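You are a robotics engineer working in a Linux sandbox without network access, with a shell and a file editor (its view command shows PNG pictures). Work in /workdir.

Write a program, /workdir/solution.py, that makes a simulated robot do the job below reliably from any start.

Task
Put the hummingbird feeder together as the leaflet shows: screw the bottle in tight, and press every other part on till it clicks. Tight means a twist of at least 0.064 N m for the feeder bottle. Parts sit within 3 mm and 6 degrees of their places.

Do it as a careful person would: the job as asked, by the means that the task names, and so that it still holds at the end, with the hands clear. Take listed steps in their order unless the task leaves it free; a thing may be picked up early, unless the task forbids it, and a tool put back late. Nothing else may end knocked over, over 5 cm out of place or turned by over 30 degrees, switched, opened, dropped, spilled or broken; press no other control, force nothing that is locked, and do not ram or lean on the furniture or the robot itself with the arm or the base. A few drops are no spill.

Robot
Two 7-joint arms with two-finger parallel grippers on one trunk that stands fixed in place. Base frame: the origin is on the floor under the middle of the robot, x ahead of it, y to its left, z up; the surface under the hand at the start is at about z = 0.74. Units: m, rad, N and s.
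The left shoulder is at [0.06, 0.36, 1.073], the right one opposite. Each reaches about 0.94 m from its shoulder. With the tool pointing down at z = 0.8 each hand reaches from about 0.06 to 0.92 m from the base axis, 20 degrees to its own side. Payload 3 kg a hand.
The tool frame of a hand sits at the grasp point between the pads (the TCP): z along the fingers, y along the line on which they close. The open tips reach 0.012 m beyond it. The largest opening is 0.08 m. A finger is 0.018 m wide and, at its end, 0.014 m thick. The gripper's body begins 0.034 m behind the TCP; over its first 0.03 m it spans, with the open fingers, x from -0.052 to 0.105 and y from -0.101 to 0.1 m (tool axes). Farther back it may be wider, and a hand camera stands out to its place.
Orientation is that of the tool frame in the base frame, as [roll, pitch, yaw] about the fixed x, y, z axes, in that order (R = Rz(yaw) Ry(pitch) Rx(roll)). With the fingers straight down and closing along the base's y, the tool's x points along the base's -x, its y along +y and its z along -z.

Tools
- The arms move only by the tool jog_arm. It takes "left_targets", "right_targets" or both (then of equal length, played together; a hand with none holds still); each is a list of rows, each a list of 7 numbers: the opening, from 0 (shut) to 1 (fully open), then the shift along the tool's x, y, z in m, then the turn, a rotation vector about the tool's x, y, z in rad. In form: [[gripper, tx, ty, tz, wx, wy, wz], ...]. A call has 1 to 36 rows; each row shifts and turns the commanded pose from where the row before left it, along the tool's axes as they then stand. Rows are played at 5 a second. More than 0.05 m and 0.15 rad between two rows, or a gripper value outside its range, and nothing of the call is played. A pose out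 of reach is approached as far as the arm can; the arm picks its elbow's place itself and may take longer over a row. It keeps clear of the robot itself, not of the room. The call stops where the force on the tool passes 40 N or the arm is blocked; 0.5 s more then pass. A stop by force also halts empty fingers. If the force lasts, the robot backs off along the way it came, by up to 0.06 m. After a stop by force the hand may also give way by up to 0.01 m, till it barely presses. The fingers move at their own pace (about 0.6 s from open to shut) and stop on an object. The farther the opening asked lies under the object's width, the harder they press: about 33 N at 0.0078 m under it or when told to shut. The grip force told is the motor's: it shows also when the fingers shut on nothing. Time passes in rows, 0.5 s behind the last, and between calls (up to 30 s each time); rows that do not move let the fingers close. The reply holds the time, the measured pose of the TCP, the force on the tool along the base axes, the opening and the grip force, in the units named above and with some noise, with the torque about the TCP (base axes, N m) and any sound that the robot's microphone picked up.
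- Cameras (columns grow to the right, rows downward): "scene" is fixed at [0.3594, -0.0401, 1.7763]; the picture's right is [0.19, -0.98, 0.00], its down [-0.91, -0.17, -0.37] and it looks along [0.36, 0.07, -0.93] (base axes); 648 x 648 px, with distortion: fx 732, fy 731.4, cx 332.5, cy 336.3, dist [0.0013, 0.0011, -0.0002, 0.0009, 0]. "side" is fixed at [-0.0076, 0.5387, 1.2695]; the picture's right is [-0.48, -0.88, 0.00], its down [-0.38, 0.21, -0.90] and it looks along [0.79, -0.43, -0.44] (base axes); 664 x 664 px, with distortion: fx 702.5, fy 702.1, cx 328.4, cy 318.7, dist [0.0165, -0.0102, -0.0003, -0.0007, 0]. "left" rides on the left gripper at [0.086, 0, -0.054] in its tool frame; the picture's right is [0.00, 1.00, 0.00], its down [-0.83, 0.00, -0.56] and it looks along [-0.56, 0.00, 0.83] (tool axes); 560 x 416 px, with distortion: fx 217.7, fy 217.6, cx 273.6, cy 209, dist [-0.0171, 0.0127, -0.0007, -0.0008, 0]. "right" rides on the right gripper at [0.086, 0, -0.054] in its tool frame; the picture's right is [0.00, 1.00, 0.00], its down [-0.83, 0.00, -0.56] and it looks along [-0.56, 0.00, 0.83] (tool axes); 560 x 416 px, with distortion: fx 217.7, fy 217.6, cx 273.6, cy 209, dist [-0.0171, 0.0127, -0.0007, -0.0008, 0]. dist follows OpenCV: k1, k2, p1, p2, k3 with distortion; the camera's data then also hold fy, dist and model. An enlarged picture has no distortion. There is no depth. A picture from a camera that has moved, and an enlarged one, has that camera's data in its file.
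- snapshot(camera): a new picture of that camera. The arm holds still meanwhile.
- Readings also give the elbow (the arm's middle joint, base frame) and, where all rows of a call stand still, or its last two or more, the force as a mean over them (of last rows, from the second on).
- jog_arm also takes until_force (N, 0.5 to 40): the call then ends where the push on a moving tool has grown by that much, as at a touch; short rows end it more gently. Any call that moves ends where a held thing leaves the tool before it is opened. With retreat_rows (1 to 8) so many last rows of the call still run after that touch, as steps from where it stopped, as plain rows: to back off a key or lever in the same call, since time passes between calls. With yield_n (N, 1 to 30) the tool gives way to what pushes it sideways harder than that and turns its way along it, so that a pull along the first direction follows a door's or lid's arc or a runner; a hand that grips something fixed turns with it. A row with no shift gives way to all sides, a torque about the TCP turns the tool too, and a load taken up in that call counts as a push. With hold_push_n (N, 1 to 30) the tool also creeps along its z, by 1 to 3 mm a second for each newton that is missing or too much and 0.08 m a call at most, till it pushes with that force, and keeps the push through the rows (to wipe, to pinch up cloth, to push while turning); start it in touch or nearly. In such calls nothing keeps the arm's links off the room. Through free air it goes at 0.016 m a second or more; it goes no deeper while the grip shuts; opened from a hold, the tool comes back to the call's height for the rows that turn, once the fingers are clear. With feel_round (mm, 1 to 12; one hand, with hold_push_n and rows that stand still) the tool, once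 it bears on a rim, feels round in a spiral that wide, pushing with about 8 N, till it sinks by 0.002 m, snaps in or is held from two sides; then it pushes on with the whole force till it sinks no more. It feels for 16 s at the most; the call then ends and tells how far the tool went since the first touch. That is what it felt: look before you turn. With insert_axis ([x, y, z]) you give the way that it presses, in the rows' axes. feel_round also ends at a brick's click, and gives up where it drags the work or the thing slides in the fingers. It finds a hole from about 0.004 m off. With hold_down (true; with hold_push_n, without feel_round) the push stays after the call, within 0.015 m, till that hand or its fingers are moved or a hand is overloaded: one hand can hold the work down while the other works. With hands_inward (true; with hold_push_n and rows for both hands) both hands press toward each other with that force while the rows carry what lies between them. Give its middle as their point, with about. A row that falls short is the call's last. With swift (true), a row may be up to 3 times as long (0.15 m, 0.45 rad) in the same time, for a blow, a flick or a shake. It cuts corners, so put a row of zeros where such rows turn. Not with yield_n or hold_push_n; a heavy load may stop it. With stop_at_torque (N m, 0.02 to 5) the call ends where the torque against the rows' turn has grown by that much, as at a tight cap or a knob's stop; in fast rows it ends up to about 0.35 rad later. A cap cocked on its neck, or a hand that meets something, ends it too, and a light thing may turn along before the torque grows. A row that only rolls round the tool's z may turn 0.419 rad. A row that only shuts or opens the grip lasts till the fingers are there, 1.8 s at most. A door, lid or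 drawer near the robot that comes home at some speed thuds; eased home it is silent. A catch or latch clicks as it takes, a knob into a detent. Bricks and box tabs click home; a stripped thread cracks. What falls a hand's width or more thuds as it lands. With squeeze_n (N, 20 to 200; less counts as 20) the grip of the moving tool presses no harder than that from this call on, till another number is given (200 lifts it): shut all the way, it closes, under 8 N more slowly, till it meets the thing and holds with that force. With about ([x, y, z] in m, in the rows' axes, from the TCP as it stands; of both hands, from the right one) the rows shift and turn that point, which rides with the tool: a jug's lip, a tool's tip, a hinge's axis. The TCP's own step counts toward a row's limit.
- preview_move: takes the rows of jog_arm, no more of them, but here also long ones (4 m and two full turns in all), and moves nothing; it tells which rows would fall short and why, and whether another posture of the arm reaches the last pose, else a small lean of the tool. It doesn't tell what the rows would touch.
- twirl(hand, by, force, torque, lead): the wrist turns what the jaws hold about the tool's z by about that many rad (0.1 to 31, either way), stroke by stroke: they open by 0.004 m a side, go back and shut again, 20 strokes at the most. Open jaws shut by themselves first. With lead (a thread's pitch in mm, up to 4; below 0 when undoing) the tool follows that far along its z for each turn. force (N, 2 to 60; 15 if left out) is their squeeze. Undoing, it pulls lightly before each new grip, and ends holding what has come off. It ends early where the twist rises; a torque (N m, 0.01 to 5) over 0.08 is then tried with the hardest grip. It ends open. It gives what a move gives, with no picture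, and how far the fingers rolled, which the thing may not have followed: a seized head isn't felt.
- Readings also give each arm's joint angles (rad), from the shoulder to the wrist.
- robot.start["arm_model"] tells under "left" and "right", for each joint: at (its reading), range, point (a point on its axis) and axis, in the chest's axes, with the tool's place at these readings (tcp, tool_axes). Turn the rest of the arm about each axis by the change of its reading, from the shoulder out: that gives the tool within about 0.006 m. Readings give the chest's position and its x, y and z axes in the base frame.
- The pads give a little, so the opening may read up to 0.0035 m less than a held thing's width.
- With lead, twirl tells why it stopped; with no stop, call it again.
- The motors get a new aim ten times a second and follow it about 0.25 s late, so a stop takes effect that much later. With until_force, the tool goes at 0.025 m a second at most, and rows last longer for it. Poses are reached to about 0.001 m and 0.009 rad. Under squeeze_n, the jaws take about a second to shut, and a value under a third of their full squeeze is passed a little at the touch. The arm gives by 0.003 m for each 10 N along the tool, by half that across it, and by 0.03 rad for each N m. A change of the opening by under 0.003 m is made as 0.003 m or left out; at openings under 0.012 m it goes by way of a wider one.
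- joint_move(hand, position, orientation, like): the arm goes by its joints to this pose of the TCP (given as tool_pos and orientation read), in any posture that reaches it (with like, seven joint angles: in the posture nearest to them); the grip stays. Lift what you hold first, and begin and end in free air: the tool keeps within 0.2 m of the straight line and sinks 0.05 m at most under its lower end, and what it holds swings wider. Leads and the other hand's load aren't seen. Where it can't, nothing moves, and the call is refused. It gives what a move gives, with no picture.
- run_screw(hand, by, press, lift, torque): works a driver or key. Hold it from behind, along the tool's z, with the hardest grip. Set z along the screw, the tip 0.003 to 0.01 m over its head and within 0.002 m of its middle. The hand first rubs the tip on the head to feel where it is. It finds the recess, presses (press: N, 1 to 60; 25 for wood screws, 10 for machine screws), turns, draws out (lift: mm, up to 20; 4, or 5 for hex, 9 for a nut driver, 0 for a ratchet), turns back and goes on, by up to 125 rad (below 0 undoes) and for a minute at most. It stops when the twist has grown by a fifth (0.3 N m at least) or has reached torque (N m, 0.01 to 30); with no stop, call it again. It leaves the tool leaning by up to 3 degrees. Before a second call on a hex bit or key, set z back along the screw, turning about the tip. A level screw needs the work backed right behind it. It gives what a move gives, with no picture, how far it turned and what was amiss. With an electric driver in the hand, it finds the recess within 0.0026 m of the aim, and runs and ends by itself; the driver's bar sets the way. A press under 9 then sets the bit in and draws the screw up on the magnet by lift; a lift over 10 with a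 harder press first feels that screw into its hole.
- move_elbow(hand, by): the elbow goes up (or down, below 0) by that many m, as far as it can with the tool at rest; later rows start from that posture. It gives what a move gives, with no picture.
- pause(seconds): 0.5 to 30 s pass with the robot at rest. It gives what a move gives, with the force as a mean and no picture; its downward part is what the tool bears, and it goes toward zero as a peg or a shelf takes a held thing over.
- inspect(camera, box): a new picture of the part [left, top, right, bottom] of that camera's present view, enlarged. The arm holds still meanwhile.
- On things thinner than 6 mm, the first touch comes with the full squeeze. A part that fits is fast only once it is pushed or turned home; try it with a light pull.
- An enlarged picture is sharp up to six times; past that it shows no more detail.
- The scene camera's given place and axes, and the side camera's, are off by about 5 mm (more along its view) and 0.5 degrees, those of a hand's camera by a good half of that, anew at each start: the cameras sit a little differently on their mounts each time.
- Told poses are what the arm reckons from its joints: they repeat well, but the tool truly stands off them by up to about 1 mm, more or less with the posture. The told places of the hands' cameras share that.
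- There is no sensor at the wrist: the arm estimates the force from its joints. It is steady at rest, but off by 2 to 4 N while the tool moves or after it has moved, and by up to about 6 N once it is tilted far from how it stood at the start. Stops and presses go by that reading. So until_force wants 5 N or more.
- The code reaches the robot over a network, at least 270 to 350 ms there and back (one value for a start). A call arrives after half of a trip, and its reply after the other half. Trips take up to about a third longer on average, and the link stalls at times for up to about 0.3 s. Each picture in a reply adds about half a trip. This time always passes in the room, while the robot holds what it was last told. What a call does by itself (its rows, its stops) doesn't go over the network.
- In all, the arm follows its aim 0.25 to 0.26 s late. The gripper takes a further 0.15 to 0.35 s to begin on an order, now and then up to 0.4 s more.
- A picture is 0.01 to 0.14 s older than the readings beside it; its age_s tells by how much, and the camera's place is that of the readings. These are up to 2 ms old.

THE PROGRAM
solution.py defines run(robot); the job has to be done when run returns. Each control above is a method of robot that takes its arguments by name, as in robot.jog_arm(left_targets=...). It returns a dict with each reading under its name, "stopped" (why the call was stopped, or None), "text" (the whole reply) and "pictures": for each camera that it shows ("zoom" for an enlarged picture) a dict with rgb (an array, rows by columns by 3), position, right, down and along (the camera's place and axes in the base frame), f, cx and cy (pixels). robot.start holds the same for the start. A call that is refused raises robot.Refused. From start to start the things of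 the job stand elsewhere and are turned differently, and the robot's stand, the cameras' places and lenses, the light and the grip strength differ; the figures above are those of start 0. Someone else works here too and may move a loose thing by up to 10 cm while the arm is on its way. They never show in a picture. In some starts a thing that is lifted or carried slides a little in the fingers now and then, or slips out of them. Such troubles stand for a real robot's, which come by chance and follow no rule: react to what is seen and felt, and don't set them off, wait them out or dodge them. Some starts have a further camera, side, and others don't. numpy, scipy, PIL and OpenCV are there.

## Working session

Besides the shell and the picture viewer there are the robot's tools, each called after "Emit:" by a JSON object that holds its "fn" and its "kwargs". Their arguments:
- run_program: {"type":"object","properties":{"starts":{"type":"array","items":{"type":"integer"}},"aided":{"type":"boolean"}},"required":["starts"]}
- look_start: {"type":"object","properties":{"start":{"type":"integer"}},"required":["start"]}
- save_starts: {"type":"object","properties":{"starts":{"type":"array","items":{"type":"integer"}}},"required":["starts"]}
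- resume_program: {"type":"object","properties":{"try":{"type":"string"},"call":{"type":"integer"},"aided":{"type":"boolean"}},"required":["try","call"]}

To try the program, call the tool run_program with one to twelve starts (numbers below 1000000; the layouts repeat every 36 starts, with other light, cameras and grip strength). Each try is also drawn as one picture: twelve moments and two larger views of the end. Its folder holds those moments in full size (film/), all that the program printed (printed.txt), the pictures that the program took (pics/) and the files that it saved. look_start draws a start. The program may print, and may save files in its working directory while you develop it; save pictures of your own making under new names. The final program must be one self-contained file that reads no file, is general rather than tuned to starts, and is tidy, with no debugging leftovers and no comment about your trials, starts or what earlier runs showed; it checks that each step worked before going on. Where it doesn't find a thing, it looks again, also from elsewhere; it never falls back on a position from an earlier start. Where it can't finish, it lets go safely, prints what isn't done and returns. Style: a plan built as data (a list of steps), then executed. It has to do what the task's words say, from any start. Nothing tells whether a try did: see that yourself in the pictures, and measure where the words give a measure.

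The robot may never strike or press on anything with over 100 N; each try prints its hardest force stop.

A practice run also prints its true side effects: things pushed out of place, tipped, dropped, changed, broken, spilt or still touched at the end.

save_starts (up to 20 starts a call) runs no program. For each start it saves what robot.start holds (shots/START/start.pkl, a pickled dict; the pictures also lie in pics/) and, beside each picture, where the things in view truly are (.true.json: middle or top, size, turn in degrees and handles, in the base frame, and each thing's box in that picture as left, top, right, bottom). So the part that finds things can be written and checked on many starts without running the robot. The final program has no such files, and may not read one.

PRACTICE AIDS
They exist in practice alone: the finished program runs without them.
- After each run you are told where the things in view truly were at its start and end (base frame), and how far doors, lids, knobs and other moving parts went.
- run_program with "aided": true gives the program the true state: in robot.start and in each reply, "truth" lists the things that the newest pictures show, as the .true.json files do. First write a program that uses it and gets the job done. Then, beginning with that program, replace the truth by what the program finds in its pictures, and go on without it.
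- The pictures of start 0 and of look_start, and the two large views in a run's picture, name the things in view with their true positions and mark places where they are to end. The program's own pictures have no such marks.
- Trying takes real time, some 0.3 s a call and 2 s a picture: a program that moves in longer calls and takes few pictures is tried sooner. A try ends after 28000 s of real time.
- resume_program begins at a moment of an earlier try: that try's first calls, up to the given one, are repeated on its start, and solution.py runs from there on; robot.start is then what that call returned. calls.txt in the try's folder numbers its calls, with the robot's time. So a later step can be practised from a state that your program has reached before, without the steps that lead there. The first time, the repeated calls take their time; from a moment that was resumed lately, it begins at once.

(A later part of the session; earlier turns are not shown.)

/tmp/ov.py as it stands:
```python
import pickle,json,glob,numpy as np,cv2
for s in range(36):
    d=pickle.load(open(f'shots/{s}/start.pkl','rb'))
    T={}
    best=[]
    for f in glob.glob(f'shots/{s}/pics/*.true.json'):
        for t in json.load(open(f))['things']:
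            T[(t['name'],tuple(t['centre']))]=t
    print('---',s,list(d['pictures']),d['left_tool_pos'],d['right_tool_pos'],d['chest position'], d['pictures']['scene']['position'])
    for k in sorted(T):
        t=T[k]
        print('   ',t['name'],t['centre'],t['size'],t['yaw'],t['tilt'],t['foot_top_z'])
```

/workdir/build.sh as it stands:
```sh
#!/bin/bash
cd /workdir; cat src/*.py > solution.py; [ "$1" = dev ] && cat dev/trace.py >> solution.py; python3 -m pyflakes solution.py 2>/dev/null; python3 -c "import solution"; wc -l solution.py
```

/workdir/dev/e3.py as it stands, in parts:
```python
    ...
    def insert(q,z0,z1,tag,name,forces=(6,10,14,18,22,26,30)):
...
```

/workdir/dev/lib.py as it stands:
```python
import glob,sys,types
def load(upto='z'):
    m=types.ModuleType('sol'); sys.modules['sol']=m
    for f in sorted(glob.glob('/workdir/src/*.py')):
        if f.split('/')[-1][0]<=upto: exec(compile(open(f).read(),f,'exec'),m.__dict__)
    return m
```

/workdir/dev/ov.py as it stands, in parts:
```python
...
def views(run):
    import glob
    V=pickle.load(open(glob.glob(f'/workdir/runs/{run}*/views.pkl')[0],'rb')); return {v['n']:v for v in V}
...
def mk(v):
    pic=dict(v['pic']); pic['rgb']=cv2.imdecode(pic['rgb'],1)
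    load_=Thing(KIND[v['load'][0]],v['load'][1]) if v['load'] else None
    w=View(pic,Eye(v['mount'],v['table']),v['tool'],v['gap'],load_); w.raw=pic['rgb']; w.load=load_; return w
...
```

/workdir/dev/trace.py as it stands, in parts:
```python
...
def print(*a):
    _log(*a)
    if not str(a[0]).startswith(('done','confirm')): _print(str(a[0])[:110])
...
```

```bash
cd /workdir && cat src/e_hands.py
```

```text
# ---------------------------------------------------------------- handling parts

EASY_REACH = 0.72       # from a shoulder, for work on the dish
PLUMB_REACH = 0.77      # from a shoulder, with the fingers straight down


def opening_for(thing):
    return thing.shape().waist + (0.016 if thing.kind is BOTTLE else 0.01)


def angle_between(a, b):
    return np.arccos(np.clip((np.einsum('...ij,...ij', a[..., :3, :3], b[..., :3, :3]) - 1) / 2, -1, 1))


class Hands:
    """Looking, reaching, picking up and putting down, with either arm."""

    def __init__(self, robot):
        self.arms = [Arm(robot, 'left'), Arm(robot, 'right')]
        self.bench = Bench()

    # getting about

    def route(self, arm, goal):
        """Up, across over whatever is near the way, and down."""
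        body = np.vstack((finger_points(arm.gap), PALM, *(arm.load.pieces() if arm.load else ())))
        hang = max(tool[2, 3] - apply(tool, body)[:, 2].min() for tool in (arm.tool, goal))
        way = np.linspace(arm.tool[:2, 3], goal[:2, 3], 20)
        tops = [piece[:, 2].max() for thing in self.bench.things for piece in thing.pieces()
                if length(way - thing.xy).min() < thing.kind.radius + 0.2]
        cruise = max([TABLE + 0.02, *tops]) + hang + 0.012
        return [at_height(tool, max(cruise, tool[2, 3])) for tool in (arm.tool, goal)] + [goal]

    def cross(self, arm, goal):
        """Follows the route to a pose. The upper arm twists as the hand goes about; an empty one is untwisted first."""
        if abs(arm.twist) > 0.3 and not arm.load:
            arm.move(shifted(self.route(arm, goal)[0], 0.03 * UP))
            arm.swing_to(arm.tool)
        arm.move(*self.route(arm, goal))

    def park(self, arm):
        if length(arm.tool[:3, 3] - arm.rest[:3, 3]) > 0.02:
            self.cross(arm, arm.rest)

    def give_way(self, arm):
        self.park(self.arms[self.arms[0] is arm])

    def travel(self, arm, goal):
        self.give_way(arm)
        self.cross(arm, goal)

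    @staticmethod
    def swinging_pose(arm, xy):
        """The pose, high up and drawn in, from which the hand swings to point level, and back to it."""
        return hand_pose(polar(0.58, arm.bearing(xy), 1.05) + (*arm.shoulder[:2], 0), arm.bearing(xy) - 2.5 * arm.side)

    def point_down(self, arm):
        if points_level(arm.tool):
            goal = self.swinging_pose(arm, arm.tool[:2, 3])
            arm.move(at_height(arm.tool, goal[2, 3]), placed(arm.tool, goal[:3, 3]))
            arm.swing_to(goal)

    def easiest(self, arm, tools, costs, tries=6):
        """The cheapest of these tool poses that the arm can get to, with its index; None if there is none."""
        self.give_way(arm)
        costs = costs + arm.strain(tools) + 0.12 * angle_between(tools, arm.tool)
        for index in np.argsort(costs)[:tries]:
            if np.isfinite(costs[index]) and arm.reaches(*self.route(arm, tools[index])):
                return index
        return None

    def near(self, xy, reach):
        """The arms that have this place within that distance, the nearer first."""
        arms = sorted(self.arms, key=lambda arm: length(arm.shoulder[:2] - xy))
        return [arm for arm in arms if length(arm.shoulder[:2] - xy) <= reach]

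    # looking

    def survey(self):
        """Looks over the table from above, with both hands, and maps it."""
        sights = []
        for arm in self.arms:
            for x, y, yaw in ((0.54, 0.06, -0.1), (0.54, 0.34, 0.0), (0.44, 0.34, 1.1))[::arm.side]:
                yaw *= arm.side
                self.travel(arm, hand_pose((x, y * arm.side, 1.05), yaw, (-0.2 * np.cos(yaw), 0)))
                sights.append(Sight(arm.look()))
        self.bench.things = []
        self.bench.chart(sights)
        self.search(KINDS)

    def search(self, kinds, around=None):
        """Looks from other places and sides till all loose things of these kinds are found."""
        spots = GRID[::64, ::64][self.bench.margin[::64, ::64] > 0.02]
        spots = np.vstack((spots, *(t.xy + polar(0.06, k * QUARTER)[:2] for t in self.bench.all(BOTTLE) for k in range(4))))
        here = np.mean([t.xy for t in self.bench.things] or spots, 0) if around is None else around
        for index, xy in enumerate([here, *sorted(spots, key=lambda spot: length(spot - here))[:20]]):
            if not self.bench.missing(kinds):
                return
            self.view_from_above(self.near(xy, np.inf)[0], xy, (0, 1.2, -1.2)[index % 3])

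    def view_from_above(self, arm, xy, turn=0.0):
        turns = np.array([0, 1.2, -1.2])
        tools = np.array([hand_pose(self.drawn_in(arm, xy, 1.0), arm.bearing(xy) + option) for option in turns])
        choice = self.easiest(arm, tools, self.bench.risk(arm, tools, WIDEST) + np.abs(turns - turn))
        if choice is not None:
            self.travel(arm, tools[choice])
            self.bench.note(Sight(arm.look()))

    def find(self, kind):
        """The loose things of a kind, looked for again if need be."""
        if not self.bench.all(kind):
            self.search([kind])
        if not self.bench.all(kind):
            raise Setback(f'no {kind.name} is in sight')
        return self.bench.all(kind)[:self.bench.due(kind)]

    @staticmethod
    def drawn_in(arm, xy, z, reach=EASY_REACH):
        return polar(np.clip(length(xy - arm.shoulder[:2]), 0.35, reach), arm.bearing(xy), z) + (*arm.shoulder[:2], 0)

    def identify(self, arm, thing, view):
        """Measures a thing in a near view. If it is not there, looks for it and gives up this attempt."""
        frame, support = measure(view, thing)
        if support < (0.6 if thing.kind in (DISH, BOTTLE) else 0.75):
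            thing.doubt = 0.01
            self.bench.note(Sight(view))
            frame, support = measure(view, thing)
        if support < 0.5:
            self.bench.drop(thing)
            if not arm.load:
                self.search([thing.kind], thing.xy)
            raise Setback(f'the {thing.kind.name} is not where it was')
        self.bench.update(thing, frame, 0.0)
        thing.doubt = 0.001
        if thing not in self.bench.things:
            self.bench.things.append(thing)

    def calibrate(self, arm):
        """Finds how a hand's camera sits on its mount, from views of a large part all round."""
        if arm.calibrated:
            return
        target = min(self.find(DISH)[:1] + self.bench.all(COVER)[:1], key=lambda t: length(t.xy - arm.shoulder[:2]))
        views, turns = [], ((1.3, 0.87), (0.0, 0.91), (-1.3, 0.87), (-2.6, 0.9), (0.0, 0.86))
        for turn, z in turns:
            tools = np.array([hand_pose(self.drawn_in(arm, target.xy, z, reach), arm.bearing(target.xy) + turn * arm.side)
                              for reach in (0.75, 0.7)])
            choice = self.easiest(arm, tools, self.bench.risk(arm, tools, WIDEST) + (0, 1))
            if choice is not None:
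                self.travel(arm, tools[choice])
                views.append(arm.look())
        self.bench.note(Sight(views[-1]))
        frame, support, mount = fit(views, target, search=0.012, calibrate=True)
        if len(views) < 3 or support < 0.7:
            raise Setback(f'the {arm.name} camera could not be checked against the {target.kind.name}')
        arm.eye.mount, arm.calibrated = mount, True
        self.bench.update(target, frame, 0.001)

    def inspect(self, arm, thing):
        """Goes over a thing to measure it."""
        z = thing.middle[2] + thing.kind.height / 2 + 0.07
        tools = np.array([hand_pose(self.drawn_in(arm, thing.xy, z, PLUMB_REACH), arm.bearing(thing.xy) + turn)
                          for turn in (0, 0.8, -0.8)])
        choice = self.easiest(arm, tools, self.bench.risk(arm, tools, WIDEST))
        if choice is None:
            raise Setback(f'no view of the {thing.kind.name}')
        self.travel(arm, tools[choice])
        self.identify(arm, thing, arm.look())

    # picking up

    def grip_costs(self, arm, thing, tools, lean, without=()):
        tilt = np.pi - np.arccos(np.clip(tools[:, 2, 2], -1, 1))
        costs = self.bench.risk(arm, tools, opening_for(thing), thing, without) + arm.strain(tools)
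        costs += 5 * length(tools[:, :2, 3] - thing.xy)
        return np.where(tilt <= lean + 0.01, costs + 2.5 * tilt, np.inf)

    def can_grip(self, thing, arms, lean=np.inf, without=(), tools=None):
        """The arm that grips a thing best, leaning no more than that; None if none can."""
        tools = grips(thing) if tools is None else tools
        costs = [self.grip_costs(arm, thing, tools, lean, without).min() for arm in arms]
        return arms[np.argmin(costs)] if np.isfinite(costs).any() else None

    def pick(self, arm, thing, lean=np.inf, options=grips):
        """Looks at a thing from just over it, grips it and lifts it."""
        def choose():
            tools = options(thing)
            choice = self.easiest(arm, tools, self.grip_costs(arm, thing, tools, lean) - np.minimum(arm.strain(tools), 9))
            if choice is None:
                raise Setback(f'no way to grip the {thing.kind.name}')
            return tools[choice]

        self.calibrate(arm)
        arm.opening = WIDEST
        standoff = 0.06 if thing.kind.height < 0.1 and thing.kind.radius < 0.03 else 0.09
        for _ in range(3):
            lookout = shifted(choose(), standoff * UP)
            self.travel(arm, lookout)
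            view = arm.look()
            self.identify(arm, thing, view)
            self.bench.note(Sight(view), thing)
            grip = choose()
            if length(grip[:2, 3] - lookout[:2, 3]) < 0.03:
                break
        arm.opening = opening_for(thing)
        top = max(piece[:, 2].max() for piece in thing.pieces())
        above = at_height(grip, top + 0.018)
        arm.move(*self.route(arm, above)[:2] if angle_between(grip, arm.tool) > 0.1 else (), above)
        arm.move(grip, step=0.005, until_force=10)
        arm.close_on(thing.shape())
        arm.load = thing.moved(np.linalg.inv(arm.tool))
        arm.load.pose[1, 3] -= arm.load.middle[1]
        self.bench.drop(thing)
        arm.move(shifted(arm.tool, 0.035 * UP), step=0.015)

    def check_load(self, arm, view):
        """Measures how the load sits in the fingers, as it may have slid."""
        def from_guess(shift, play):
            guess = arm.load.moved(view.tool @ pose(shift))
            return fit([view], guess, play, view.tool[:3, :3], 0.004, held=True)

        frame, support = from_guess((0, 0, 0), (0.001, 0.0005, 0.001, 0.005, 0.015, 0.1))
        slid = best_of(from_guess((x, 0, z), (0.002, 0.0005, 0.003, 0.005, 0.08, 0.15))
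                       for x, z in ((0, 0), (0, 0.004), (0, 0.008), (-0.004, 0), (0.004, 0)))
        if slid[1] > support + 0.08:
            frame, support = slid
        if support < 0.4:
            raise Setback(f'the {arm.load.kind.name} has shifted in the fingers')
        arm.load.pose = np.linalg.inv(view.tool) @ frame

    # putting down

    def holds(self, arm, frames):
        """The tool poses that bring the load into these poses, and the risk of each."""
        tools = frames @ np.linalg.inv(arm.load.pose)
        return tools, self.bench.risk(arm, tools, opening_for(arm.load))

    def free_poses(self, kind, merit):
        """Poses on clear table for a part, with their costs; merit rates poses for what is to come."""
        spots = GRID[::8, ::8][self.bench.margin[::8, ::8] > kind.radius + 0.02]
        turned = [lying((0, 0), yaw) if kind is BOTTLE else upright((0, 0), yaw) for yaw in np.arange(12) * np.pi / 6]
        frames = np.tile(turned, (len(spots), 1, 1))
        frames[:, :2, 3] += np.repeat(spots, len(turned), 0)
        corners = np.vstack(kind.outline)
        footprint = cells(carried(frames, np.vstack([corners[::len(corners) // 30] * (k, k, 1) for k in (0, 0.5, 1)])))
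        room = np.minimum(self.bench.room(), self.bench.margin + 0.01)[footprint].min(1)
        costs = np.where(room > 0.02, 20 * np.maximum(0.07 - room, 0), np.inf) + merit(frames)
        return frames, costs

    def put_down(self, arm, frames, costs):
        """Sets the load down in the best of these poses."""
        kind = arm.load.kind
        costs = costs + 3 * length(frames[:, :2, 3] - arm.tool[:2, 3])
        best = np.argsort(costs + arm.strain(frames @ np.linalg.inv(arm.load.pose)))[:300]
        tools, risk = self.holds(arm, frames[best])
        choice = self.easiest(arm, tools, costs[best] + risk, 12)
        if choice is None:
            raise Setback(f'no place to put the {kind.name}')
        self.travel(arm, shifted(tools[choice], 0.025 * UP))
        if arm.touch(tools[choice], beyond=0.012) > 0.012:
            raise Setback(f'the {kind.name} did not come down on the table')
        self.bench.things.append(replace(arm.load, pose=frames[best][choice], doubt=0.004))
        self.let_go(arm)

    def let_go(self, arm, rise=0.05):
        arm.load = None
        if arm.opening == 0:
            arm.set_fingers(arm.gap + 0.012)
        arm.move(shifted(arm.tool, rise * UP), step=0.015)

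    def handy(self, frames):
        """Rates poses by how easily an arm that works on the dish takes a part from there."""
        arms = self.near(self.bench.site, EASY_REACH + 0.03) or self.arms
        reach = np.min([np.abs(length(frames[:, :2, 3] - arm.shoulder[:2]) - 0.58) for arm in arms], 0)
        return 30 * np.maximum(reach - 0.12, 0) + 8 * np.maximum(0.2 - length(frames[:, :2, 3] - self.bench.site), 0)

    def upendable(self, frames):
        """Rates poses of the lying bottle by how easily it is stood on the peg from there."""
        arm = self.near(self.find(PEG)[0].xy, np.inf)[0]
        sample_pose = lying((0, 0), 0)
        strain = arm.strain(frames @ np.linalg.inv(sample_pose) @ upending_grips(sample_pose)[1])
        return 3 * np.minimum(strain, 3)

    def make_grippable(self, thing):
        """Returns an arm that can grip the thing, after moving a neighbour if that is in the way."""
        arm = self.can_grip(thing, self.arms)
        neighbours = sorted((t for t in self.bench.things if t is not thing and t.kind not in (DISH, PEG)),
                            key=lambda t: length(t.xy - thing.xy))[:3]
        for neighbour in neighbours if arm is None else ():
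            if self.can_grip(thing, self.arms, without=[neighbour]) and self.can_grip(neighbour, self.arms):
                self.shift(neighbour)
                return self.can_grip(thing, self.arms)
        return arm

    def shift(self, thing):
        """Moves a loose part to a clear and handy place."""
        arm = self.make_grippable(thing)
        if arm is None:
            raise Setback(f'the {thing.kind.name} is out of reach')
        self.pick(arm, thing)
        self.put_aside(arm)

    def put_aside(self, arm):
        kind = arm.load.kind
        if kind is not BOTTLE or slant(arm.load.pose) < 2.6:
            return self.put_down(arm, *self.free_poses(kind, self.upendable if kind is BOTTLE else self.handy))
        frames = self.poses_on_peg()
        choice = self.easiest(arm, *self.holds(arm, frames))
        if choice is None:
            raise Setback('the bottle cannot be brought over the draining peg')
        self.put_on_peg(arm, frames[choice])

    def poses_on_peg(self):
        peg = self.find(PEG)[0]
        return np.array([upright(peg.xy, yaw, TABLE + ON_PEG) for yaw in np.radians(np.arange(0, 360, 10))])

    def put_on_peg(self, arm, frame):
        """Stands the bottle that the hand holds on the draining peg, neck down."""
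        self.travel(arm, shifted(frame @ np.linalg.inv(arm.load.pose), 0.05 * UP))
        self.check_load(arm, arm.look())
        goal = frame @ np.linalg.inv(arm.load.pose)
        for offset in (0, 0.004, -0.004, 0.008, -0.008):
            aim = shifted(goal, polar(offset, hand_yaw(goal)))
            arm.move(at_height(arm.tool, aim[2, 3] + 0.042), shifted(aim, 0.042 * UP), step=0.01)
            arm.move(shifted(aim, 0.036 * UP), step=0.01)
            if arm.touch(aim, beyond=0.008) < 0.008:
                self.bench.things.append(Thing(BOTTLE, frame, 0.003, 9))
                arm.load = None
                arm.set_fingers(WIDEST)
                return arm.move(arm.tool @ pose((0, 0, -0.06)), step=0.015)
        raise Setback('the bottle did not slide over the draining peg')
```

```bash
cd /workdir && cat src/f_job.py; cat dev/trace.py; cat tools/lg.sh tools/arm.sh
```

```text
# ---------------------------------------------------------------- the job

@dataclass(frozen=True)
class Seat:
    """Where a part belongs in the dish's frame, and how far over that it begins to enter."""
    kind: Kind
    place: tuple
    entry: float

    def poses(self, dish):
        """The part's poses that look alike."""
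        turns = np.arange(12) * np.pi / 6 if self.kind is BOTTLE else np.arange(self.kind.fold) * self.kind.period
        return np.array([dish.pose @ pose(self.place, (0, 0, turn)) for turn in turns])


COVER_SEAT = Seat(COVER, (0, 0, 0.017), 0.025)
FLOWER_SEATS = [Seat(FLOWER, tuple(polar(SEAT_RADIUS, k * QUARTER, 0.027)), 0.01) for k in range(4)]
GUARD_SEATS = [Seat(GUARD, tuple(polar(SEAT_RADIUS, k * QUARTER, 0.0385)), 0.008) for k in range(4)]
BOTTLE_SEAT = Seat(BOTTLE, (0, 0, 0.026), 0.016)
CAP_SEAT = Seat(CAP, (0, 0, 0.1675), 0.012)
WOUND = 2.15            # how far the wrist is turned either way for screwing
STROKE = 0.85           # how far the bottle is turned between two looks at the dish


class Job(Hands):
    """The steps of the leaflet."""
    last_seat = fitter = None       # the seat that was last filled, and by which arm

    # step 1: the dish goes where the arms can work on it

    def choose_site(self):
        bench, dish = self.bench, self.find(DISH)[0]
        peg = self.find(PEG)[0]
        spots = np.vstack((dish.xy, GRID[::4, ::4][bench.margin[::4, ::4] > 0.095]))
        reach = np.array([length(spots - arm.shoulder[:2]) for arm in self.arms])
        main = reach[self.arms.index(self.near(peg.xy, np.inf)[0])]
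        away = length(spots - dish.xy)
        costs = 4 * away + 0.5 * (away > 0) + 10 * np.maximum(main - 0.68, 0)
        costs += 20 * np.maximum(0.12 - bench.margin[cells(spots)], 0)
        costs[(main > EASY_REACH) | (main < 0.42) | (length(spots - peg.xy) < 0.165) & (away > 0)] = np.inf
        for thing in bench.things:
            if thing.kind not in (DISH, PEG):
                costs += (1 + (thing.kind is BOTTLE)) * (self.gap_to_dish(thing, spots) < 0.012) * (away > 0)
                within = [length(thing.xy - arm.shoulder[:2]) < PLUMB_REACH for arm in self.arms]
                costs += 1.0 * any(within) * ~np.any(reach[within] <= EASY_REACH, 0)
        return spots[np.argmin(costs)]

    @staticmethod
    def gap_to_dish(thing, spots):
        corners = np.vstack(thing.pieces())[::4, :2]
        return length(spots[..., None, :] - corners).min(-1) - DISH.radius

    def place_dish(self):
        self.calibrate(self.near(self.find(PEG)[0].xy, np.inf)[0])
        self.bench.site = site = self.choose_site()
        if length(site - self.find(DISH)[0].xy) < 0.005:
            return
        arm = self.can_grip(self.find(DISH)[0], self.near(site, EASY_REACH)) or self.near(site, np.inf)[0]
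        for _ in range(8):
            self.view_from_above(arm, site)
            in_the_way = [thing for thing in self.bench.things
                          if thing.kind not in (DISH, PEG) and self.gap_to_dish(thing, site) < 0.012]
            if not in_the_way:
                dish = self.find(DISH)[0]
                self.pick(arm, dish)
                frames = np.array([upright(site, dish.yaw + k * np.pi / 6) for k in range(12)])
                return self.put_down(arm, frames, np.zeros(len(frames)))
            self.shift(in_the_way[0])
        raise Setback('the place for the dish could not be cleared')

    # steps 2 to 4 and 6: parts that are pressed on

    def workers(self):
        """The arms that can work on the dish, which is fetched back if it has been moved out of their reach."""
        reach = 0.015 + (EASY_REACH if self.bench.due(GUARD) else PLUMB_REACH)
        if not self.near(self.find(DISH)[0].xy, reach):
            self.place_dish()
        return self.near(self.find(DISH)[0].xy, reach)

    def ready(self, kind):
        """A loose part of this kind and an arm that can take it, fingers straight down, to the dish."""
        for _ in range(3):
            things = self.find(kind)
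            for thing in things:
                arm = self.can_grip(thing, self.workers(), lean=0)
                if arm:
                    return arm, thing
            self.shift(things[0])
        raise Setback(f'the {kind.name} could not be brought within reach')

    def bring_over(self, arm, seat, costs=0):
        """Carries the load to just over its seat, by a fresh look at both, and returns the tool's pose when seated."""
        dish = self.find(DISH)[0]
        for _ in range(3):
            tools, risk = self.holds(arm, seat.poses(dish))
            choice = self.easiest(arm, tools, risk + (costs(tools) if costs else 0))
            if choice is None:
                raise Setback(f'the seat of the {seat.kind.name} is out of reach')
            self.travel(arm, shifted(tools[choice], (seat.entry + 0.03) * UP))
            view = arm.look()
            self.check_load(arm, view)
            self.identify(arm, dish, view)
            goal = seat.poses(dish)[choice] @ np.linalg.inv(arm.load.pose)
            if length(goal[:2, 3] - arm.tool[:2, 3]) < 0.015:
                break
        if slant(goal) < np.pi - 0.35:
            raise Setback(f'the {seat.kind.name} has tipped in the fingers')
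        arm.move(shifted(goal, (seat.entry + 0.012) * UP), step=0.01, until_force=10)
        arm.move(shifted(goal, (seat.entry + 0.003) * UP), step=0.005, until_force=10)
        return goal

    def set_on(self, seat):
        """Takes a part to its seat and presses it on with the fingers that hold it."""
        arm, thing = self.ready(seat.kind)
        self.pick(arm, thing, lean=0)
        goal = self.bring_over(arm, seat)
        arm.clicked = False
        arm.touch(goal)

        def perched():
            return not arm.clicked and arm.tool[2, 3] - goal[2, 3] > 0.6 * seat.entry

        for options in ({}, {'feel_round': 4}):
            if perched():
                arm.jog(rest=6, hold_push_n=10, **options)
        if perched():
            raise Setback(f'the {seat.kind.name} did not go onto its seat')
        arm.press()
        self.bench.fitted.append(Thing(seat.kind, pose(seat.place)))
        self.last_seat, self.fitter = seat, arm
        self.let_go(arm, 0.06)

    def over_seat(self, arm, seat, turn=0.0):
        """Looks at the dish from above a part on it. Returns the view and the pose with the fingertips on that part."""
        dish = self.find(DISH)[0]
        top = np.add(seat.place, (seat.kind.height + 0.012) * UP)
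        yaw = arm.bearing(dish.xy) + turn * arm.side
        self.travel(arm, hand_pose(apply(dish.pose, top) + 0.045 * UP, yaw))
        view = arm.look()
        self.identify(arm, dish, view)
        return view, hand_pose(apply(dish.pose, top), yaw)

    def press_from_top(self, arm, seat):
        goal = self.over_seat(arm, seat)[1]
        arm.set_fingers(0.026 if seat.kind is COVER else 0)
        arm.move(shifted(goal, 0.015 * UP), step=0.01, until_force=10)
        if arm.touch(goal) < 0.008:
            arm.press()
        arm.move(shifted(arm.tool, 0.045 * UP), step=0.01)
        arm.set_fingers(WIDEST)

    def sits(self, arm, seat):
        """Whether a part is seen on its seat, from where the hand is or else from other sides."""
        for turn in (None, 0.0, -1.3):
            view = arm.look() if turn is None else self.over_seat(arm, seat, turn)[0]
            dish = self.find(DISH)[0]
            frame, support = measure(view, dish)
            expected = Thing(seat.kind, frame @ pose(seat.place))
            if support > 0.5 and fit([view], expected, (0.0005, 0.0005, 0.003, 0.01, 0.01, 0.2))[1] > 0.4:
                self.bench.update(dish, frame, 0.001)
                return True
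        return False

    def press_on(self, seat):
        if self.last_seat is not seat:
            self.set_on(seat)
        if not self.sits(self.fitter, seat):
            self.bench.fitted.pop()
            self.last_seat = None
            raise Setback(f'the {seat.kind.name} did not stay on its seat')
        if not self.fitter.clicked:
            self.press_from_top(self.fitter, seat)
        if not self.fitter.clicked:
            raise Setback(f'the {seat.kind.name} did not click')

    # step 5: the bottle

    def ready_cap(self):
        cap = self.find(CAP)[0]
        if self.handy(cap.pose[None])[0] > 1.5 or not self.can_grip(cap, self.workers(), lean=0):
            self.shift(cap)

    def stand_bottle(self):
        """Stands the lying bottle on the draining peg, so that it can be gripped from above."""
        if not self.find(BOTTLE)[0].lies:
            return
        peg = self.find(PEG)[0]
        arm = self.near(peg.xy, np.inf)[0]
        for _ in range(2):
            bottle = self.find(BOTTLE)[0]
            if self.can_grip(bottle, [arm], tools=upending_grips(bottle.pose)):
                break
            self.shift(bottle)
        self.inspect(arm, peg)
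        self.pick(arm, self.find(BOTTLE)[0], options=lambda bottle: upending_grips(bottle.pose))
        frames = self.poses_on_peg()
        tools, risk = self.holds(arm, frames)
        aslant = np.abs(wrap(hand_yaw(tools) - arm.bearing(peg.xy)) + 0.8 * arm.side)
        costs = np.where(aslant < 0.45, risk + aslant + arm.strain(tools), np.inf)
        if costs.min() == np.inf:
            raise Setback('the bottle cannot be brought over the draining peg')
        start = self.swinging_pose(arm, peg.xy)
        self.travel(arm, start)
        arm.swing_to(placed(tools[np.argmin(costs)], start[:3, 3]))
        self.put_on_peg(arm, frames[np.argmin(costs)])
        self.point_down(arm)

    def turn_bottle(self, arm, angle, push):
        """Turns the gripped bottle clockwise, pressing down, and returns how far the dish turned with it."""
        dish = self.find(DISH)[0]
        axis, before, count = upright(dish.xy), dish.yaw, int(angle / 0.11) + 1
        step = np.linalg.inv(arm.tool) @ axis @ pose(turn=(0, 0, -angle / count)) @ np.linalg.inv(axis) @ arm.tool
        arm.play([as_row(step)] * count, rest=0, hold_push_n=push)
        self.identify(arm, dish, arm.look())
        return wrap(before - dish.yaw - STROKE / 2, QUARTER) + STROKE / 2

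    def start_bottle(self):
        """Takes the bottle from above, sets its neck in the dish and turns till the thread holds it."""
        self.stand_bottle()
        bottle = self.find(BOTTLE)[0]
        arm = self.near(bottle.xy, np.inf)[0]
        self.pick(arm, bottle, lean=0.25)
        goal = self.bring_over(arm, BOTTLE_SEAT, lambda tools: np.abs(arm.spin(tools) - WOUND))
        over = arm.touch(goal)
        if 0.012 < over < np.inf:
            arm.jog(rest=6, hold_push_n=8, feel_round=5)
        if over == np.inf or arm.tool[2, 3] - goal[2, 3] > 0.012:
            raise Setback('the neck of the bottle did not go into the dish')
        arm.load = None
        self.bench.fitted.append(Thing(BOTTLE, pose(BOTTLE_SEAT.place)))
        self.turn_bottle(arm, arm.spin(arm.tool) + WOUND, 6)
        self.let_go(arm, 0.04)

    def grip_bottle(self, arm):
        """Takes a new grip on the bottle in the dish, with the wrist wound back."""
        dish = self.find(DISH)[0]
        height = TABLE + BOTTLE_SEAT.place[2] + BOTTLE.ledge + 0.017
        yaw = arm.bearing(dish.xy) + WOUND - arm.side * np.pi / 4
        self.calibrate(arm)
        arm.opening = WIDEST
        self.travel(arm, hand_pose((*dish.xy, height + 0.05), yaw))
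        self.identify(arm, dish, arm.look())
        arm.move(hand_pose((*dish.xy, height + 0.04), yaw))
        arm.move(hand_pose((*dish.xy, height), yaw), step=0.008, until_force=10)
        arm.close_on(BOTTLE)

    def tighten_bottle(self):
        """Screws the bottle down till it drags the dish round, which it presses on the table.

        That takes a twist of some 0.02 N m for each newton of the push, well over what counts as tight.
        """
        arm = self.workers()[0]
        for _ in range(7):
            self.grip_bottle(arm)
            while arm.spin(arm.tool) - STROKE > -WOUND - 0.2:
                if self.turn_bottle(arm, STROKE, 11) > 0.3:
                    return self.let_go(arm, 0.07)
            self.let_go(arm, 0.04)
        raise Setback('the bottle did not get tight')

    def clear_hands(self):
        for arm in self.arms:
            self.park(arm)

    def recover(self):
        """Gets the hands empty and out of touch, and looks for what has got lost."""
        for arm in self.arms:
            if arm.load:
                arm.move(shifted(arm.tool, 0.035 * UP), step=0.01)
            elif arm.tool[2, 3] < 0.98:
                self.let_go(arm)
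            self.point_down(arm)
            if arm.load:
                self.put_aside(arm)
        self.search(KINDS, min(self.arms, key=lambda arm: arm.tool[2, 3]).tool[:2, 3])


def make_plan():
    """The steps in the leaflet's order: what each is for, the method that does it, and its arguments."""
    return [
        ('find the parts', Job.survey),
        ('set the dish where both hands can work', Job.place_dish),
        ('press the cover on', Job.press_on, COVER_SEAT),
        *((f'press flower {n} on', Job.press_on, seat) for n, seat in enumerate(FLOWER_SEATS, 1)),
        *((f'press bee guard {n} on', Job.press_on, seat) for n, seat in enumerate(GUARD_SEATS, 1)),
        ('lay the hanger cap ready', Job.ready_cap),
        ('stand the bottle on the draining peg', Job.stand_bottle),
        ('set the bottle into the dish', Job.start_bottle),
        ('screw the bottle tight', Job.tighten_bottle),
        ('press the hanger cap on', Job.press_on, CAP_SEAT),
        ('take the hands away', Job.clear_hands),
    ]


def attempt(job, purpose, action, *arguments, tries=6):
    for _ in range(tries):
        try:
            action(job, *arguments)
            print(f'done: {purpose}')
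            return True
        except (Setback, job.refusal) as setback:
            print(f'setback ({purpose}): {setback}')
            for _ in range(3):
                try:
                    job.recover()
                    break
                except (Setback, job.refusal) as further:
                    print(f'setback (freeing the hands): {further}')
    return False


def run(robot):
    job, plan = Job(robot), make_plan()
    job.refusal = robot.Refused
    for index, step in enumerate(plan):
        if not attempt(job, *step):
            attempt(job, *plan[-1])
            print('not done: ' + '; '.join(purpose for purpose, *_ in plan[index:-1]))
            return
    print('the feeder is together')


# ---- development tracing (not part of the final program)
import time as _time, traceback as _tb, pickle as _pk
np.set_printoptions(precision=4, suppress=True, linewidth=200)
_NAME={'dish':'nectar dish','cover':'feeder cover','flower':'feeder flower','bee guard':'bee guard','hanger cap':'hanger cap','draining peg':'draining peg','bottle':'feeder bottle'}
_S={'t':0,'n':0,'truth':None,'views':[]}
_LOG=[]; _ARM=[]
def _log(*a): _LOG.append(' '.join([f"[{_S['t']:.0f}s #{_S['n']}]",*map(str,a)]))
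_print=print
def print(*a):
    _log(*a)
    if not str(a[0]).startswith(('done','confirm')): _print(str(a[0])[:110])
class _Robot:
    def __init__(s,r): s._r=r; s.start=r.start; s.Refused=r.Refused
    def __getattr__(s,k):
        f=getattr(s._r,k)
        def g(**kw):
            _S['n']+=1; r=f(**kw); _S['t']=r.get('time',_S['t']); _S['r']=r
            if r.get('truth') and r.get('pictures'): _S['truth']=r['truth']
            if 'right_elbow' in r and r['right_elbow'][1]<_S.get('ey',0): _S['ey']=r['right_elbow'][1]; _S['eyn']=_S['n']
            if k in ('jog_arm','joint_move'):
                h=kw.get('hand') or ('left' if 'left_targets' in kw else 'right'); _ARM.append(f"{_S['n']} {k[:4]} {h[0]} {np.round(r[h+'_tool_pos'],3)} e {np.round(r[h+'_elbow'],2)} q {np.round(r[h+'_joint angles'],2)}")
            extra=[l for l in r['text'].split('\n') if not l.startswith(('stops so far','left_','right_','chest','time','left joints','right joints','stopped'))]
            if k=='preview_move':
                if 'every row is in reach' not in r['text']: _log('   preview',r['text'][:130].replace('\n',' '))
            elif k=='joint_move' and (extra or r['stopped']): _log('   joint_move',r['stopped'],extra)
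            elif k=='jog_arm':
                h='left' if 'left_targets' in kw else 'right'; o={a:b for a,b in kw.items() if 'targets' not in a}
                if r['stopped'] or extra or 'hold_push_n' in o: _log('   jog',h,o,r[h+'_tool_pos'],'f',r[h+'_ft_force'],'tz',r[h+'_wrist_torque'][2],'gap',r[h+'_finger_gap'],(r['stopped'] or '').split('): ')[-1][:45],[e[-110:] for e in extra] or '')
            return r
        return g
def _true(kind,xy):
    c=[t for t in _S['truth'] or [] if t['name']==_NAME[kind.name]]
    if not c: return ''
    t=min(c,key=lambda t:length(np.array(t['centre'][:2])-xy)); return f"err={((xy-t['centre'][:2])*1e3).round(1)} z={t['foot_top_z']} tilt={t.get('tilt')}"
def _wrap(cls,name,before=None,after=None):
    f=getattr(cls,name)
    def g(self,*a,**k):
        if before: before(self,*a,**k)
        r=f(self,*a,**k)
        if after: after(self,r,*a,**k)
        return r
    setattr(cls,name,g)
_fit0=fit
def fit(*a,**k):
    r=_fit0(*a,**k); _S['sup']=round(float(r[1]),2)
    if k.get('held'): _log('   heldfit',_S['sup'])
    return r
def _look(self,v):
    r=_S['r']; pic=dict(r['pictures'][self.name]); pic['rgb']=cv2.imencode('.png',pic['rgb'])[1] if KEEP else None
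    _S['views'].append(dict(n=_S['n'],hand=self.name,pic=pic,tool=self.tool,gap=self.gap,mount=self.eye.mount.copy(),table=self.eye.table,truth=r.get('truth'),load=(self.load.kind.name,self.load.pose.copy()) if self.load else None))
KEEP=True
_wrap(Arm,'look',after=_look)
_wrap(Hands,'identify',after=lambda s,r,arm,t,v:_log('  saw',t.kind.name,t.xy,f'yaw {np.degrees(t.yaw):.1f}',_S['sup'],_true(t.kind,t.xy)))
_wrap(Hands,'pick',before=lambda s,arm,t,*a,**k:_log(' pick',arm.name,t.kind.name,t.xy),after=lambda s,r,arm,t,*a,**k:_log('  holds',arm.gap,'at',arm.load.pose[:3,3]*1e3,f'lean {np.degrees(np.pi-slant(arm.tool)):.0f} spin {arm.spin(arm.tool):.2f}'))
def _cl0(s,arm,v): _S['lp']=arm.load.pose.copy()
def _cl1(s,r,arm,v):
    d=arm.load.pose@np.linalg.inv(_S['lp']); _log('  in hand: shift',((arm.load.pose-_S['lp'])[:3,3]*1e3).round(1),'turn',np.degrees(Rotation.from_matrix(d[:3,:3]).as_rotvec()).round(1),_true(arm.load.kind,arm.load.moved(arm.tool).xy))
_wrap(Hands,'check_load',_cl0,_cl1)
_wrap(Hands,'put_down',after=lambda s,r,arm,*a:_log(' put',s.bench.things[-1].kind.name,s.bench.things[-1].xy))
_wrap(Arm,'touch',before=lambda s,goal,**k:_log('  touch from',((s.tool-goal)[:3,3]*1e3).round(1)),after=lambda s,r,goal,**k:_log('  touched at',((s.tool-goal)[:3,3]*1e3).round(1)))
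def _slip(s):
    _log('  RECOVER',[(t['name'][-6:],t['centre'],t['tilt']) for t in _S['truth'] or [] if t.get('tilt',0)>3 and 'bottle' not in t['name']])
_wrap(Job,'recover',after=lambda s,r:_slip(s))
def _sv(s,r):
    for t in s.bench.things: _log('  ',t.kind.name,t.xy.round(3),t.sightings)
    b=s.bench; im=np.dstack([np.clip(b.margin*2000,0,255),np.clip((b.backdrop-TABLE)*800,0,255),(relief(b.things)>0)*255]).astype(np.uint8)[::-1,::-1]; cv2.imwrite('map.png',im)
_wrap(Hands,'survey',after=_sv)
_wrap(Hands,'search',before=lambda s,k,*a:_log(' search',[x.name for x in s.bench.missing(k)]))
_wrap(Job,'choose_site',after=lambda s,r:_log(' site',r,'dish',s.bench.all(DISH)[0].xy))
_wrap(Job,'turn_bottle',after=lambda s,r,arm,a,p:_log(f'  turned {a:.2f} dish followed {r:.2f} z {arm.tool[2,3]:.4f}'))
_run0=run
def run(robot):
    t0=_time.time()
    try: _run0(_Robot(robot))
    except Exception: _log(_tb.format_exc()); _print(_tb.format_exc()[-400:])
    _log('end; real',round(_time.time()-t0),'elbow',_S.get('ey'),_S.get('eyn')); open('arm.txt','w').write('\n'.join(_ARM)); open('log.txt','w').write('\n'.join(_LOG)+'\n'); _pk.dump(_S['views'],open('views.pkl','wb'))
#!/bin/bash
# lg.sh run from to : compact log between call numbers
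awk -v a=$2 -v b=$3 '{match($0,/#[0-9]+/); n=substr($0,RSTART+1,RLENGTH-1)+0; if(n>=a&&n<=b)print}' /workdir/runs/$1/log.txt | grep -v "heldfit\|touch from\|search \[\]\|RECOVER \[\]" | sed "s/the force on the tool changed by as much as w//;s/^\[[0-9]*s #/#/;s/  */ /g;s/'until_force'/uf/;s/'hold_push_n'/hp/" | cut -c1-${4:-190}
#!/bin/bash
awk -v a=$2 -v b=$3 '$1>=a&&$1<=b' /workdir/runs/$1/arm.txt | sed 's/  */ /g'
```

```bash
cd /workdir && cat dev/e11.py; tools/lg.sh 022_start9 0 400 200; for s in 2 12 14; do tail -1 runs/022_start$s/log.txt; done
```

```text
def make_plan():
    def again(job):
        bottle=job.find(BOTTLE)[0]; job.pick(job.arms[1],bottle,lean=0.25); job.put_aside(job.arms[1])
    def cal(job):
        job.bench.site=job.find(DISH)[0].xy; job.calibrate(job.arms[1])
    return [('find', Job.survey),('cal',cal),('stand',Job.stand_bottle),('again',again),('away',Job.clear_hands)]
#16] dish [ 0.554 -0.419] 4
#16] cover [ 0.772 -0.32 ] 4
#16] flower [ 0.692 -0.213] 4
#16] flower [ 0.585 -0.205] 4
#16] flower [ 0.865 -0.09 ] 2
#16] flower [ 0.722 -0.115] 4
#16] draining peg [ 0.528 -0.658] 2
#16] bottle [ 0.439 -0.59 ] 2
#16] hanger cap [ 0.356 -0.677] 1
#16] bee guard [ 0.342 -0.473] 2
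#16] bee guard [ 0.32 -0.582] 1
#16] bee guard [ 0.658 -0.535] 2
#16] bee guard [ 0.36 -0.415] 2
#16] done: find
#31] done: cal
#34] saw draining peg [ 0.5313 -0.6557] yaw 0.0 0.99 err=[1.3 0.3] z=[0.74, 0.782] tilt=0
#34] pick right bottle [ 0.439 -0.5902]
#37] saw bottle [ 0.4425 -0.5882] yaw 110.5 0.97 err=[ 0.5 -0.2] z=[0.74, 0.796] tilt=90
#41] setback (stand): the fingers did not close on the bottle
#48] saw draining peg [ 0.5317 -0.6561] yaw 0.0 0.98 err=[ 1.7 -0.1] z=[0.74, 0.782] tilt=0
#48] pick right bottle [ 0.4425 -0.5882]
#51] setback (stand): the bottle is not where it was
#57] saw draining peg [ 0.5318 -0.6562] yaw 0.0 0.96 err=[ 1.8 -0.2] z=[0.74, 0.782] tilt=0
#57] pick right bottle [ 0.4254 -0.5183]
#60] saw bottle [ 0.4255 -0.5181] yaw 107.7 0.94 err=[ 0.5 -0.1] z=[0.732, 0.804] tilt=90
#65] holds 0.0551 at [108.8138 -0.0468 45.0611] lean 20 spin -1.57
#66] jog right {} [0.4465, -0.5658, 0.8673] f [1.6, 1.1, 0.2] tz 0.05 gap 0.0 the held thing left the tool; the commanded p 
#66] setback (stand): the bottle slipped out of the fingers
#68] search ['bottle']
#74] saw draining peg [ 0.5315 -0.6563] yaw 0.0 0.99 err=[ 1.5 -0.3] z=[0.74, 0.782] tilt=0
#74] pick right bottle [ 0.4245 -0.5305]
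#77] saw bottle [ 0.4246 -0.5305] yaw 109.2 0.95 err=[ 0.6 -0.5] z=[0.731, 0.806] tilt=90
#82] holds 0.0549 at [109.5926 -0.3222 43.8572] lean 20 spin -1.52
#86] in hand: shift [ 0.1 -0.5 2. ] turn [ 0.1 -0.9 -0.2] err=[1.8 1.2] z=[0.803, 0.956] tilt=0
#89] jog right {uf: 6} [0.5285, -0.657, 0.8735] f [1.6, -0.4, 1.4] tz 0.41 gap 0.0549 
#89] touched at [ 0.2 -0. 0.3]
#93] done: stand
#93] pick right bottle [ 0.5315 -0.6563]
#98] saw bottle [ 0.5305 -0.6556] yaw -170.0 0.86 err=[0.5 0.4] z=[0.754, 0.907] tilt=0
#103] holds 0.0554 at [ -0.5349 0.0312 126.899 ] lean 0 spin 1.35
#106] in hand: shift [-0.5 0.2 -0.1] turn [-0.2 0.4 -0. ] err=[0.8 1.4] z=[0.804, 0.957] tilt=0
#109] jog right {uf: 6} [0.5311, -0.658, 0.8813] f [0.9, 0.0, 0.4] tz 0.14 gap 0.0554 
#109] touched at [-0.2 -0.1 0.2]
#111] done: again
#112] done: away
#112] the feeder is together
#112] end; real 158 elbow -0.4769 90
[164s #78] end; real 126 elbow -0.3759 78
[148s #70] end; real 115 elbow -0.4631 50
[160s #74] end; real 126 elbow -0.383 74
```

```bash
cd /workdir && ls runs/022_start9 runs/022_start9/film | head -40; sed -n 36,46p runs/022_start9/calls.txt | cut -c1-250; tools/arm.sh 022_start9 35 45; cat dev/ov.py | head -50
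```

```text
runs/022_start9:
arm.txt
calls.txt
film
film.png
log.txt
map.png
pics
printed.txt
solution.py
views.pkl

runs/022_start9/film:
00_0s.png
01_20s.png
02_37s.png
03_56s.png
04_68s.png
05_85s.png
06_98s.png
07_116s.png
08_131s.png
09_162s.png
10_183s.png
11_210s.png
36 73.2 s jog_arm
37 73.5 s snapshot
38 74.9 s preview_move
39 76.5 s jog_arm
40 79.5 s jog_arm
41 81.3 s jog_arm
42 82.7 s jog_arm
43 84.7 s jog_arm
44 85.1 s preview_move
45 86.5 s jog_arm
46 87.6 s joint_move
36 jog_ r [ 0.454 -0.629 0.862] e [ 0.21 -0.44 1.35] q [-0.3 0.3 -0.36 2.24 0.36 0.95 0.3 ]
39 jog_ r [ 0.457 -0.627 0.813] e [ 0.24 -0.45 1.33] q [-0.31 0.42 -0.32 2.23 0.43 0.86 0.24]
40 jog_ r [ 0.457 -0.627 0.772] e [ 0.27 -0.46 1.31] q [-0.34 0.52 -0.29 2.21 0.48 0.78 0.2 ]
41 jog_ r [ 0.457 -0.627 0.772] e [ 0.27 -0.46 1.31] q [-0.34 0.52 -0.29 2.21 0.48 0.78 0.2 ]
42 jog_ r [ 0.457 -0.627 0.772] e [ 0.27 -0.46 1.31] q [-0.34 0.52 -0.29 2.21 0.48 0.78 0.2 ]
43 jog_ r [ 0.457 -0.627 0.822] e [ 0.24 -0.44 1.33] q [-0.31 0.4 -0.33 2.24 0.41 0.87 0.26]
45 jog_ r [ 0.457 -0.628 0.852] e [ 0.22 -0.44 1.35] q [-0.3 0.33 -0.35 2.24 0.37 0.92 0.3 ]
"""python3 dev/ov.py run n1 n2 ... : overlay of the model (at truth poses) on stored views"""
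import sys,pickle; sys.path.insert(0,'/workdir/dev')
from lib import load
globals().update({k:v for k,v in load('f').__dict__.items() if not k.startswith('__')})
NAME={'nectar dish':DISH,'feeder cover':COVER,'feeder flower':FLOWER,'bee guard':GUARD,'hanger cap':CAP,'draining peg':PEG,'feeder bottle':BOTTLE}
def views(run):
    import glob
    V=pickle.load(open(glob.glob(f'/workdir/runs/{run}*/views.pkl')[0],'rb')); return {v['n']:v for v in V}
KIND={k.name:k for k in KINDS}
def mk(v):
    pic=dict(v['pic']); pic['rgb']=cv2.imdecode(pic['rgb'],1)
    load_=Thing(KIND[v['load'][0]],v['load'][1]) if v['load'] else None
    w=View(pic,Eye(v['mount'],v['table']),v['tool'],v['gap'],load_); w.raw=pic['rgb']; w.load=load_; return w
def draw(w,things,S=3,crop=None):
    im=cv2.resize(w.raw,None,fx=S,fy=S,interpolation=cv2.INTER_CUBIC)
    for t,c in things:
        try: p,px,n=outline_samples(w,t.kind,t.pose,True)
        except Exception as e: continue
        for q in px: cv2.circle(im,tuple(np.rint((q+.5)*S-.5).astype(int)),1,c,-1)
    if crop is not None: im=im[crop[1]*S:crop[3]*S,crop[0]*S:crop[2]*S]
    return im[...,::-1]
def truths(v):
    out=[]
    for t in v['truth'] or []:
        if t['name'] in NAME and t['tilt']<10: out.append(Thing(NAME[t['name']],upright(t['centre'],np.radians(t['yaw']),t['foot_top_z'][0])))
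    return out
if __name__=='__main__':
    V=views(sys.argv[1]); ims=[]
    for n in sys.argv[2:]:
        v=V[int(n)]; w=mk(v); th=[(t,(0,0,255)) for t in truths(v)]
        if w.load: th.append((w.load.moved(w.tool),(255,0,255)))
        ims.append(draw(w,th,3,(130,20,430,300)))
    while len(ims)%2: ims.append(ims[0]*0)
    cv2.imwrite('/tmp/ov.png',np.vstack([np.hstack(ims[i:i+2]) for i in range(0,len(ims),2)]))
```

```bash
cd /workdir && python3 - <<'E'
import sys; sys.path.insert(0,'dev')
from ov import *
V=views('022_start9')
print(list(V))
ims=[]
for n in (37,48,51,60):
    v=V[n]; w=mk(v); ims.append(w.raw[...,::-1])
    print(n,[(t['centre'],t.get('yaw')) for t in v['truth'] if 'bottle' in t['name']])
cv2.imwrite('/tmp/ov.png',np.vstack([np.hstack(ims[:2]),np.hstack(ims[2:])]))
E
```

```text
[3, 5, 7, 10, 14, 16, 19, 22, 25, 28, 31, 34, 37, 48, 51, 57, 60, 71, 74, 77, 86, 98, 106]
37 [([0.442, -0.588, 0.768], 110.0)]
48 [([0.425, -0.518, 0.768], -162.0)]
51 [([0.425, -0.518, 0.768], -162.0)]
60 [([0.425, -0.518, 0.768], -162.0)]
```

View /tmp/ov.png

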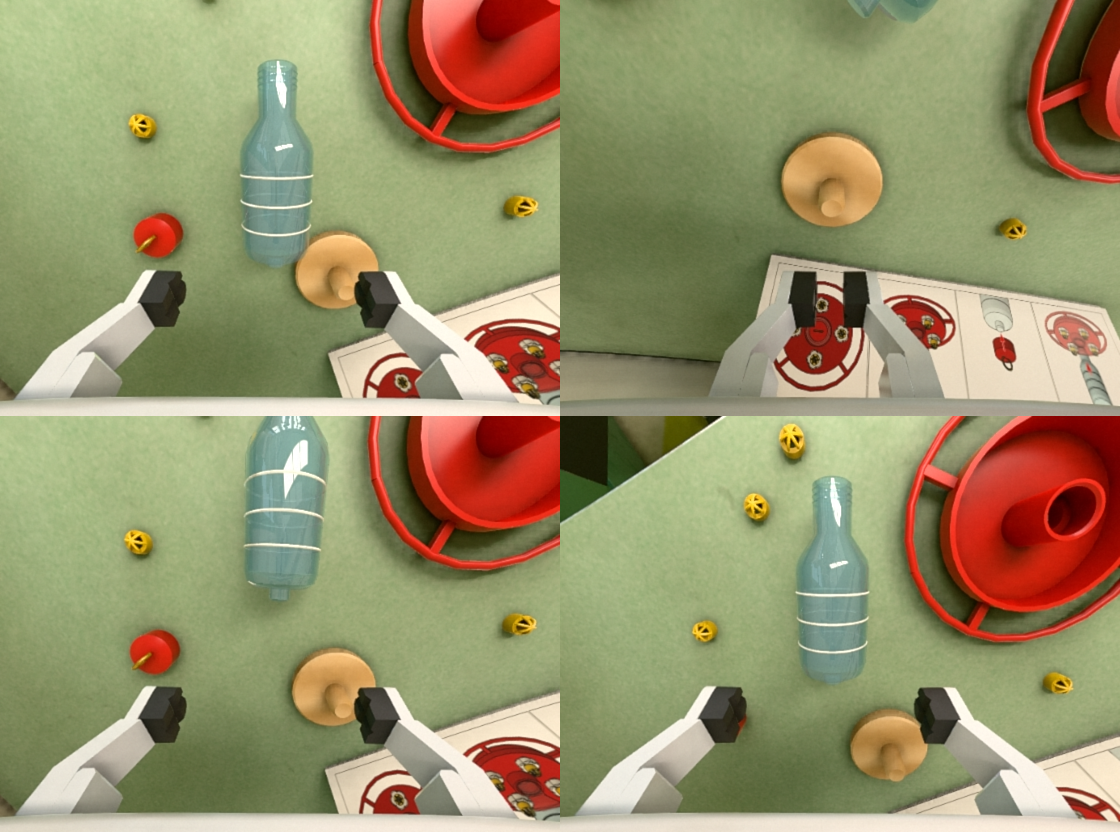

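```bash
cd /workdir && ./build.sh dev
```

```text
1663 solution.py
```

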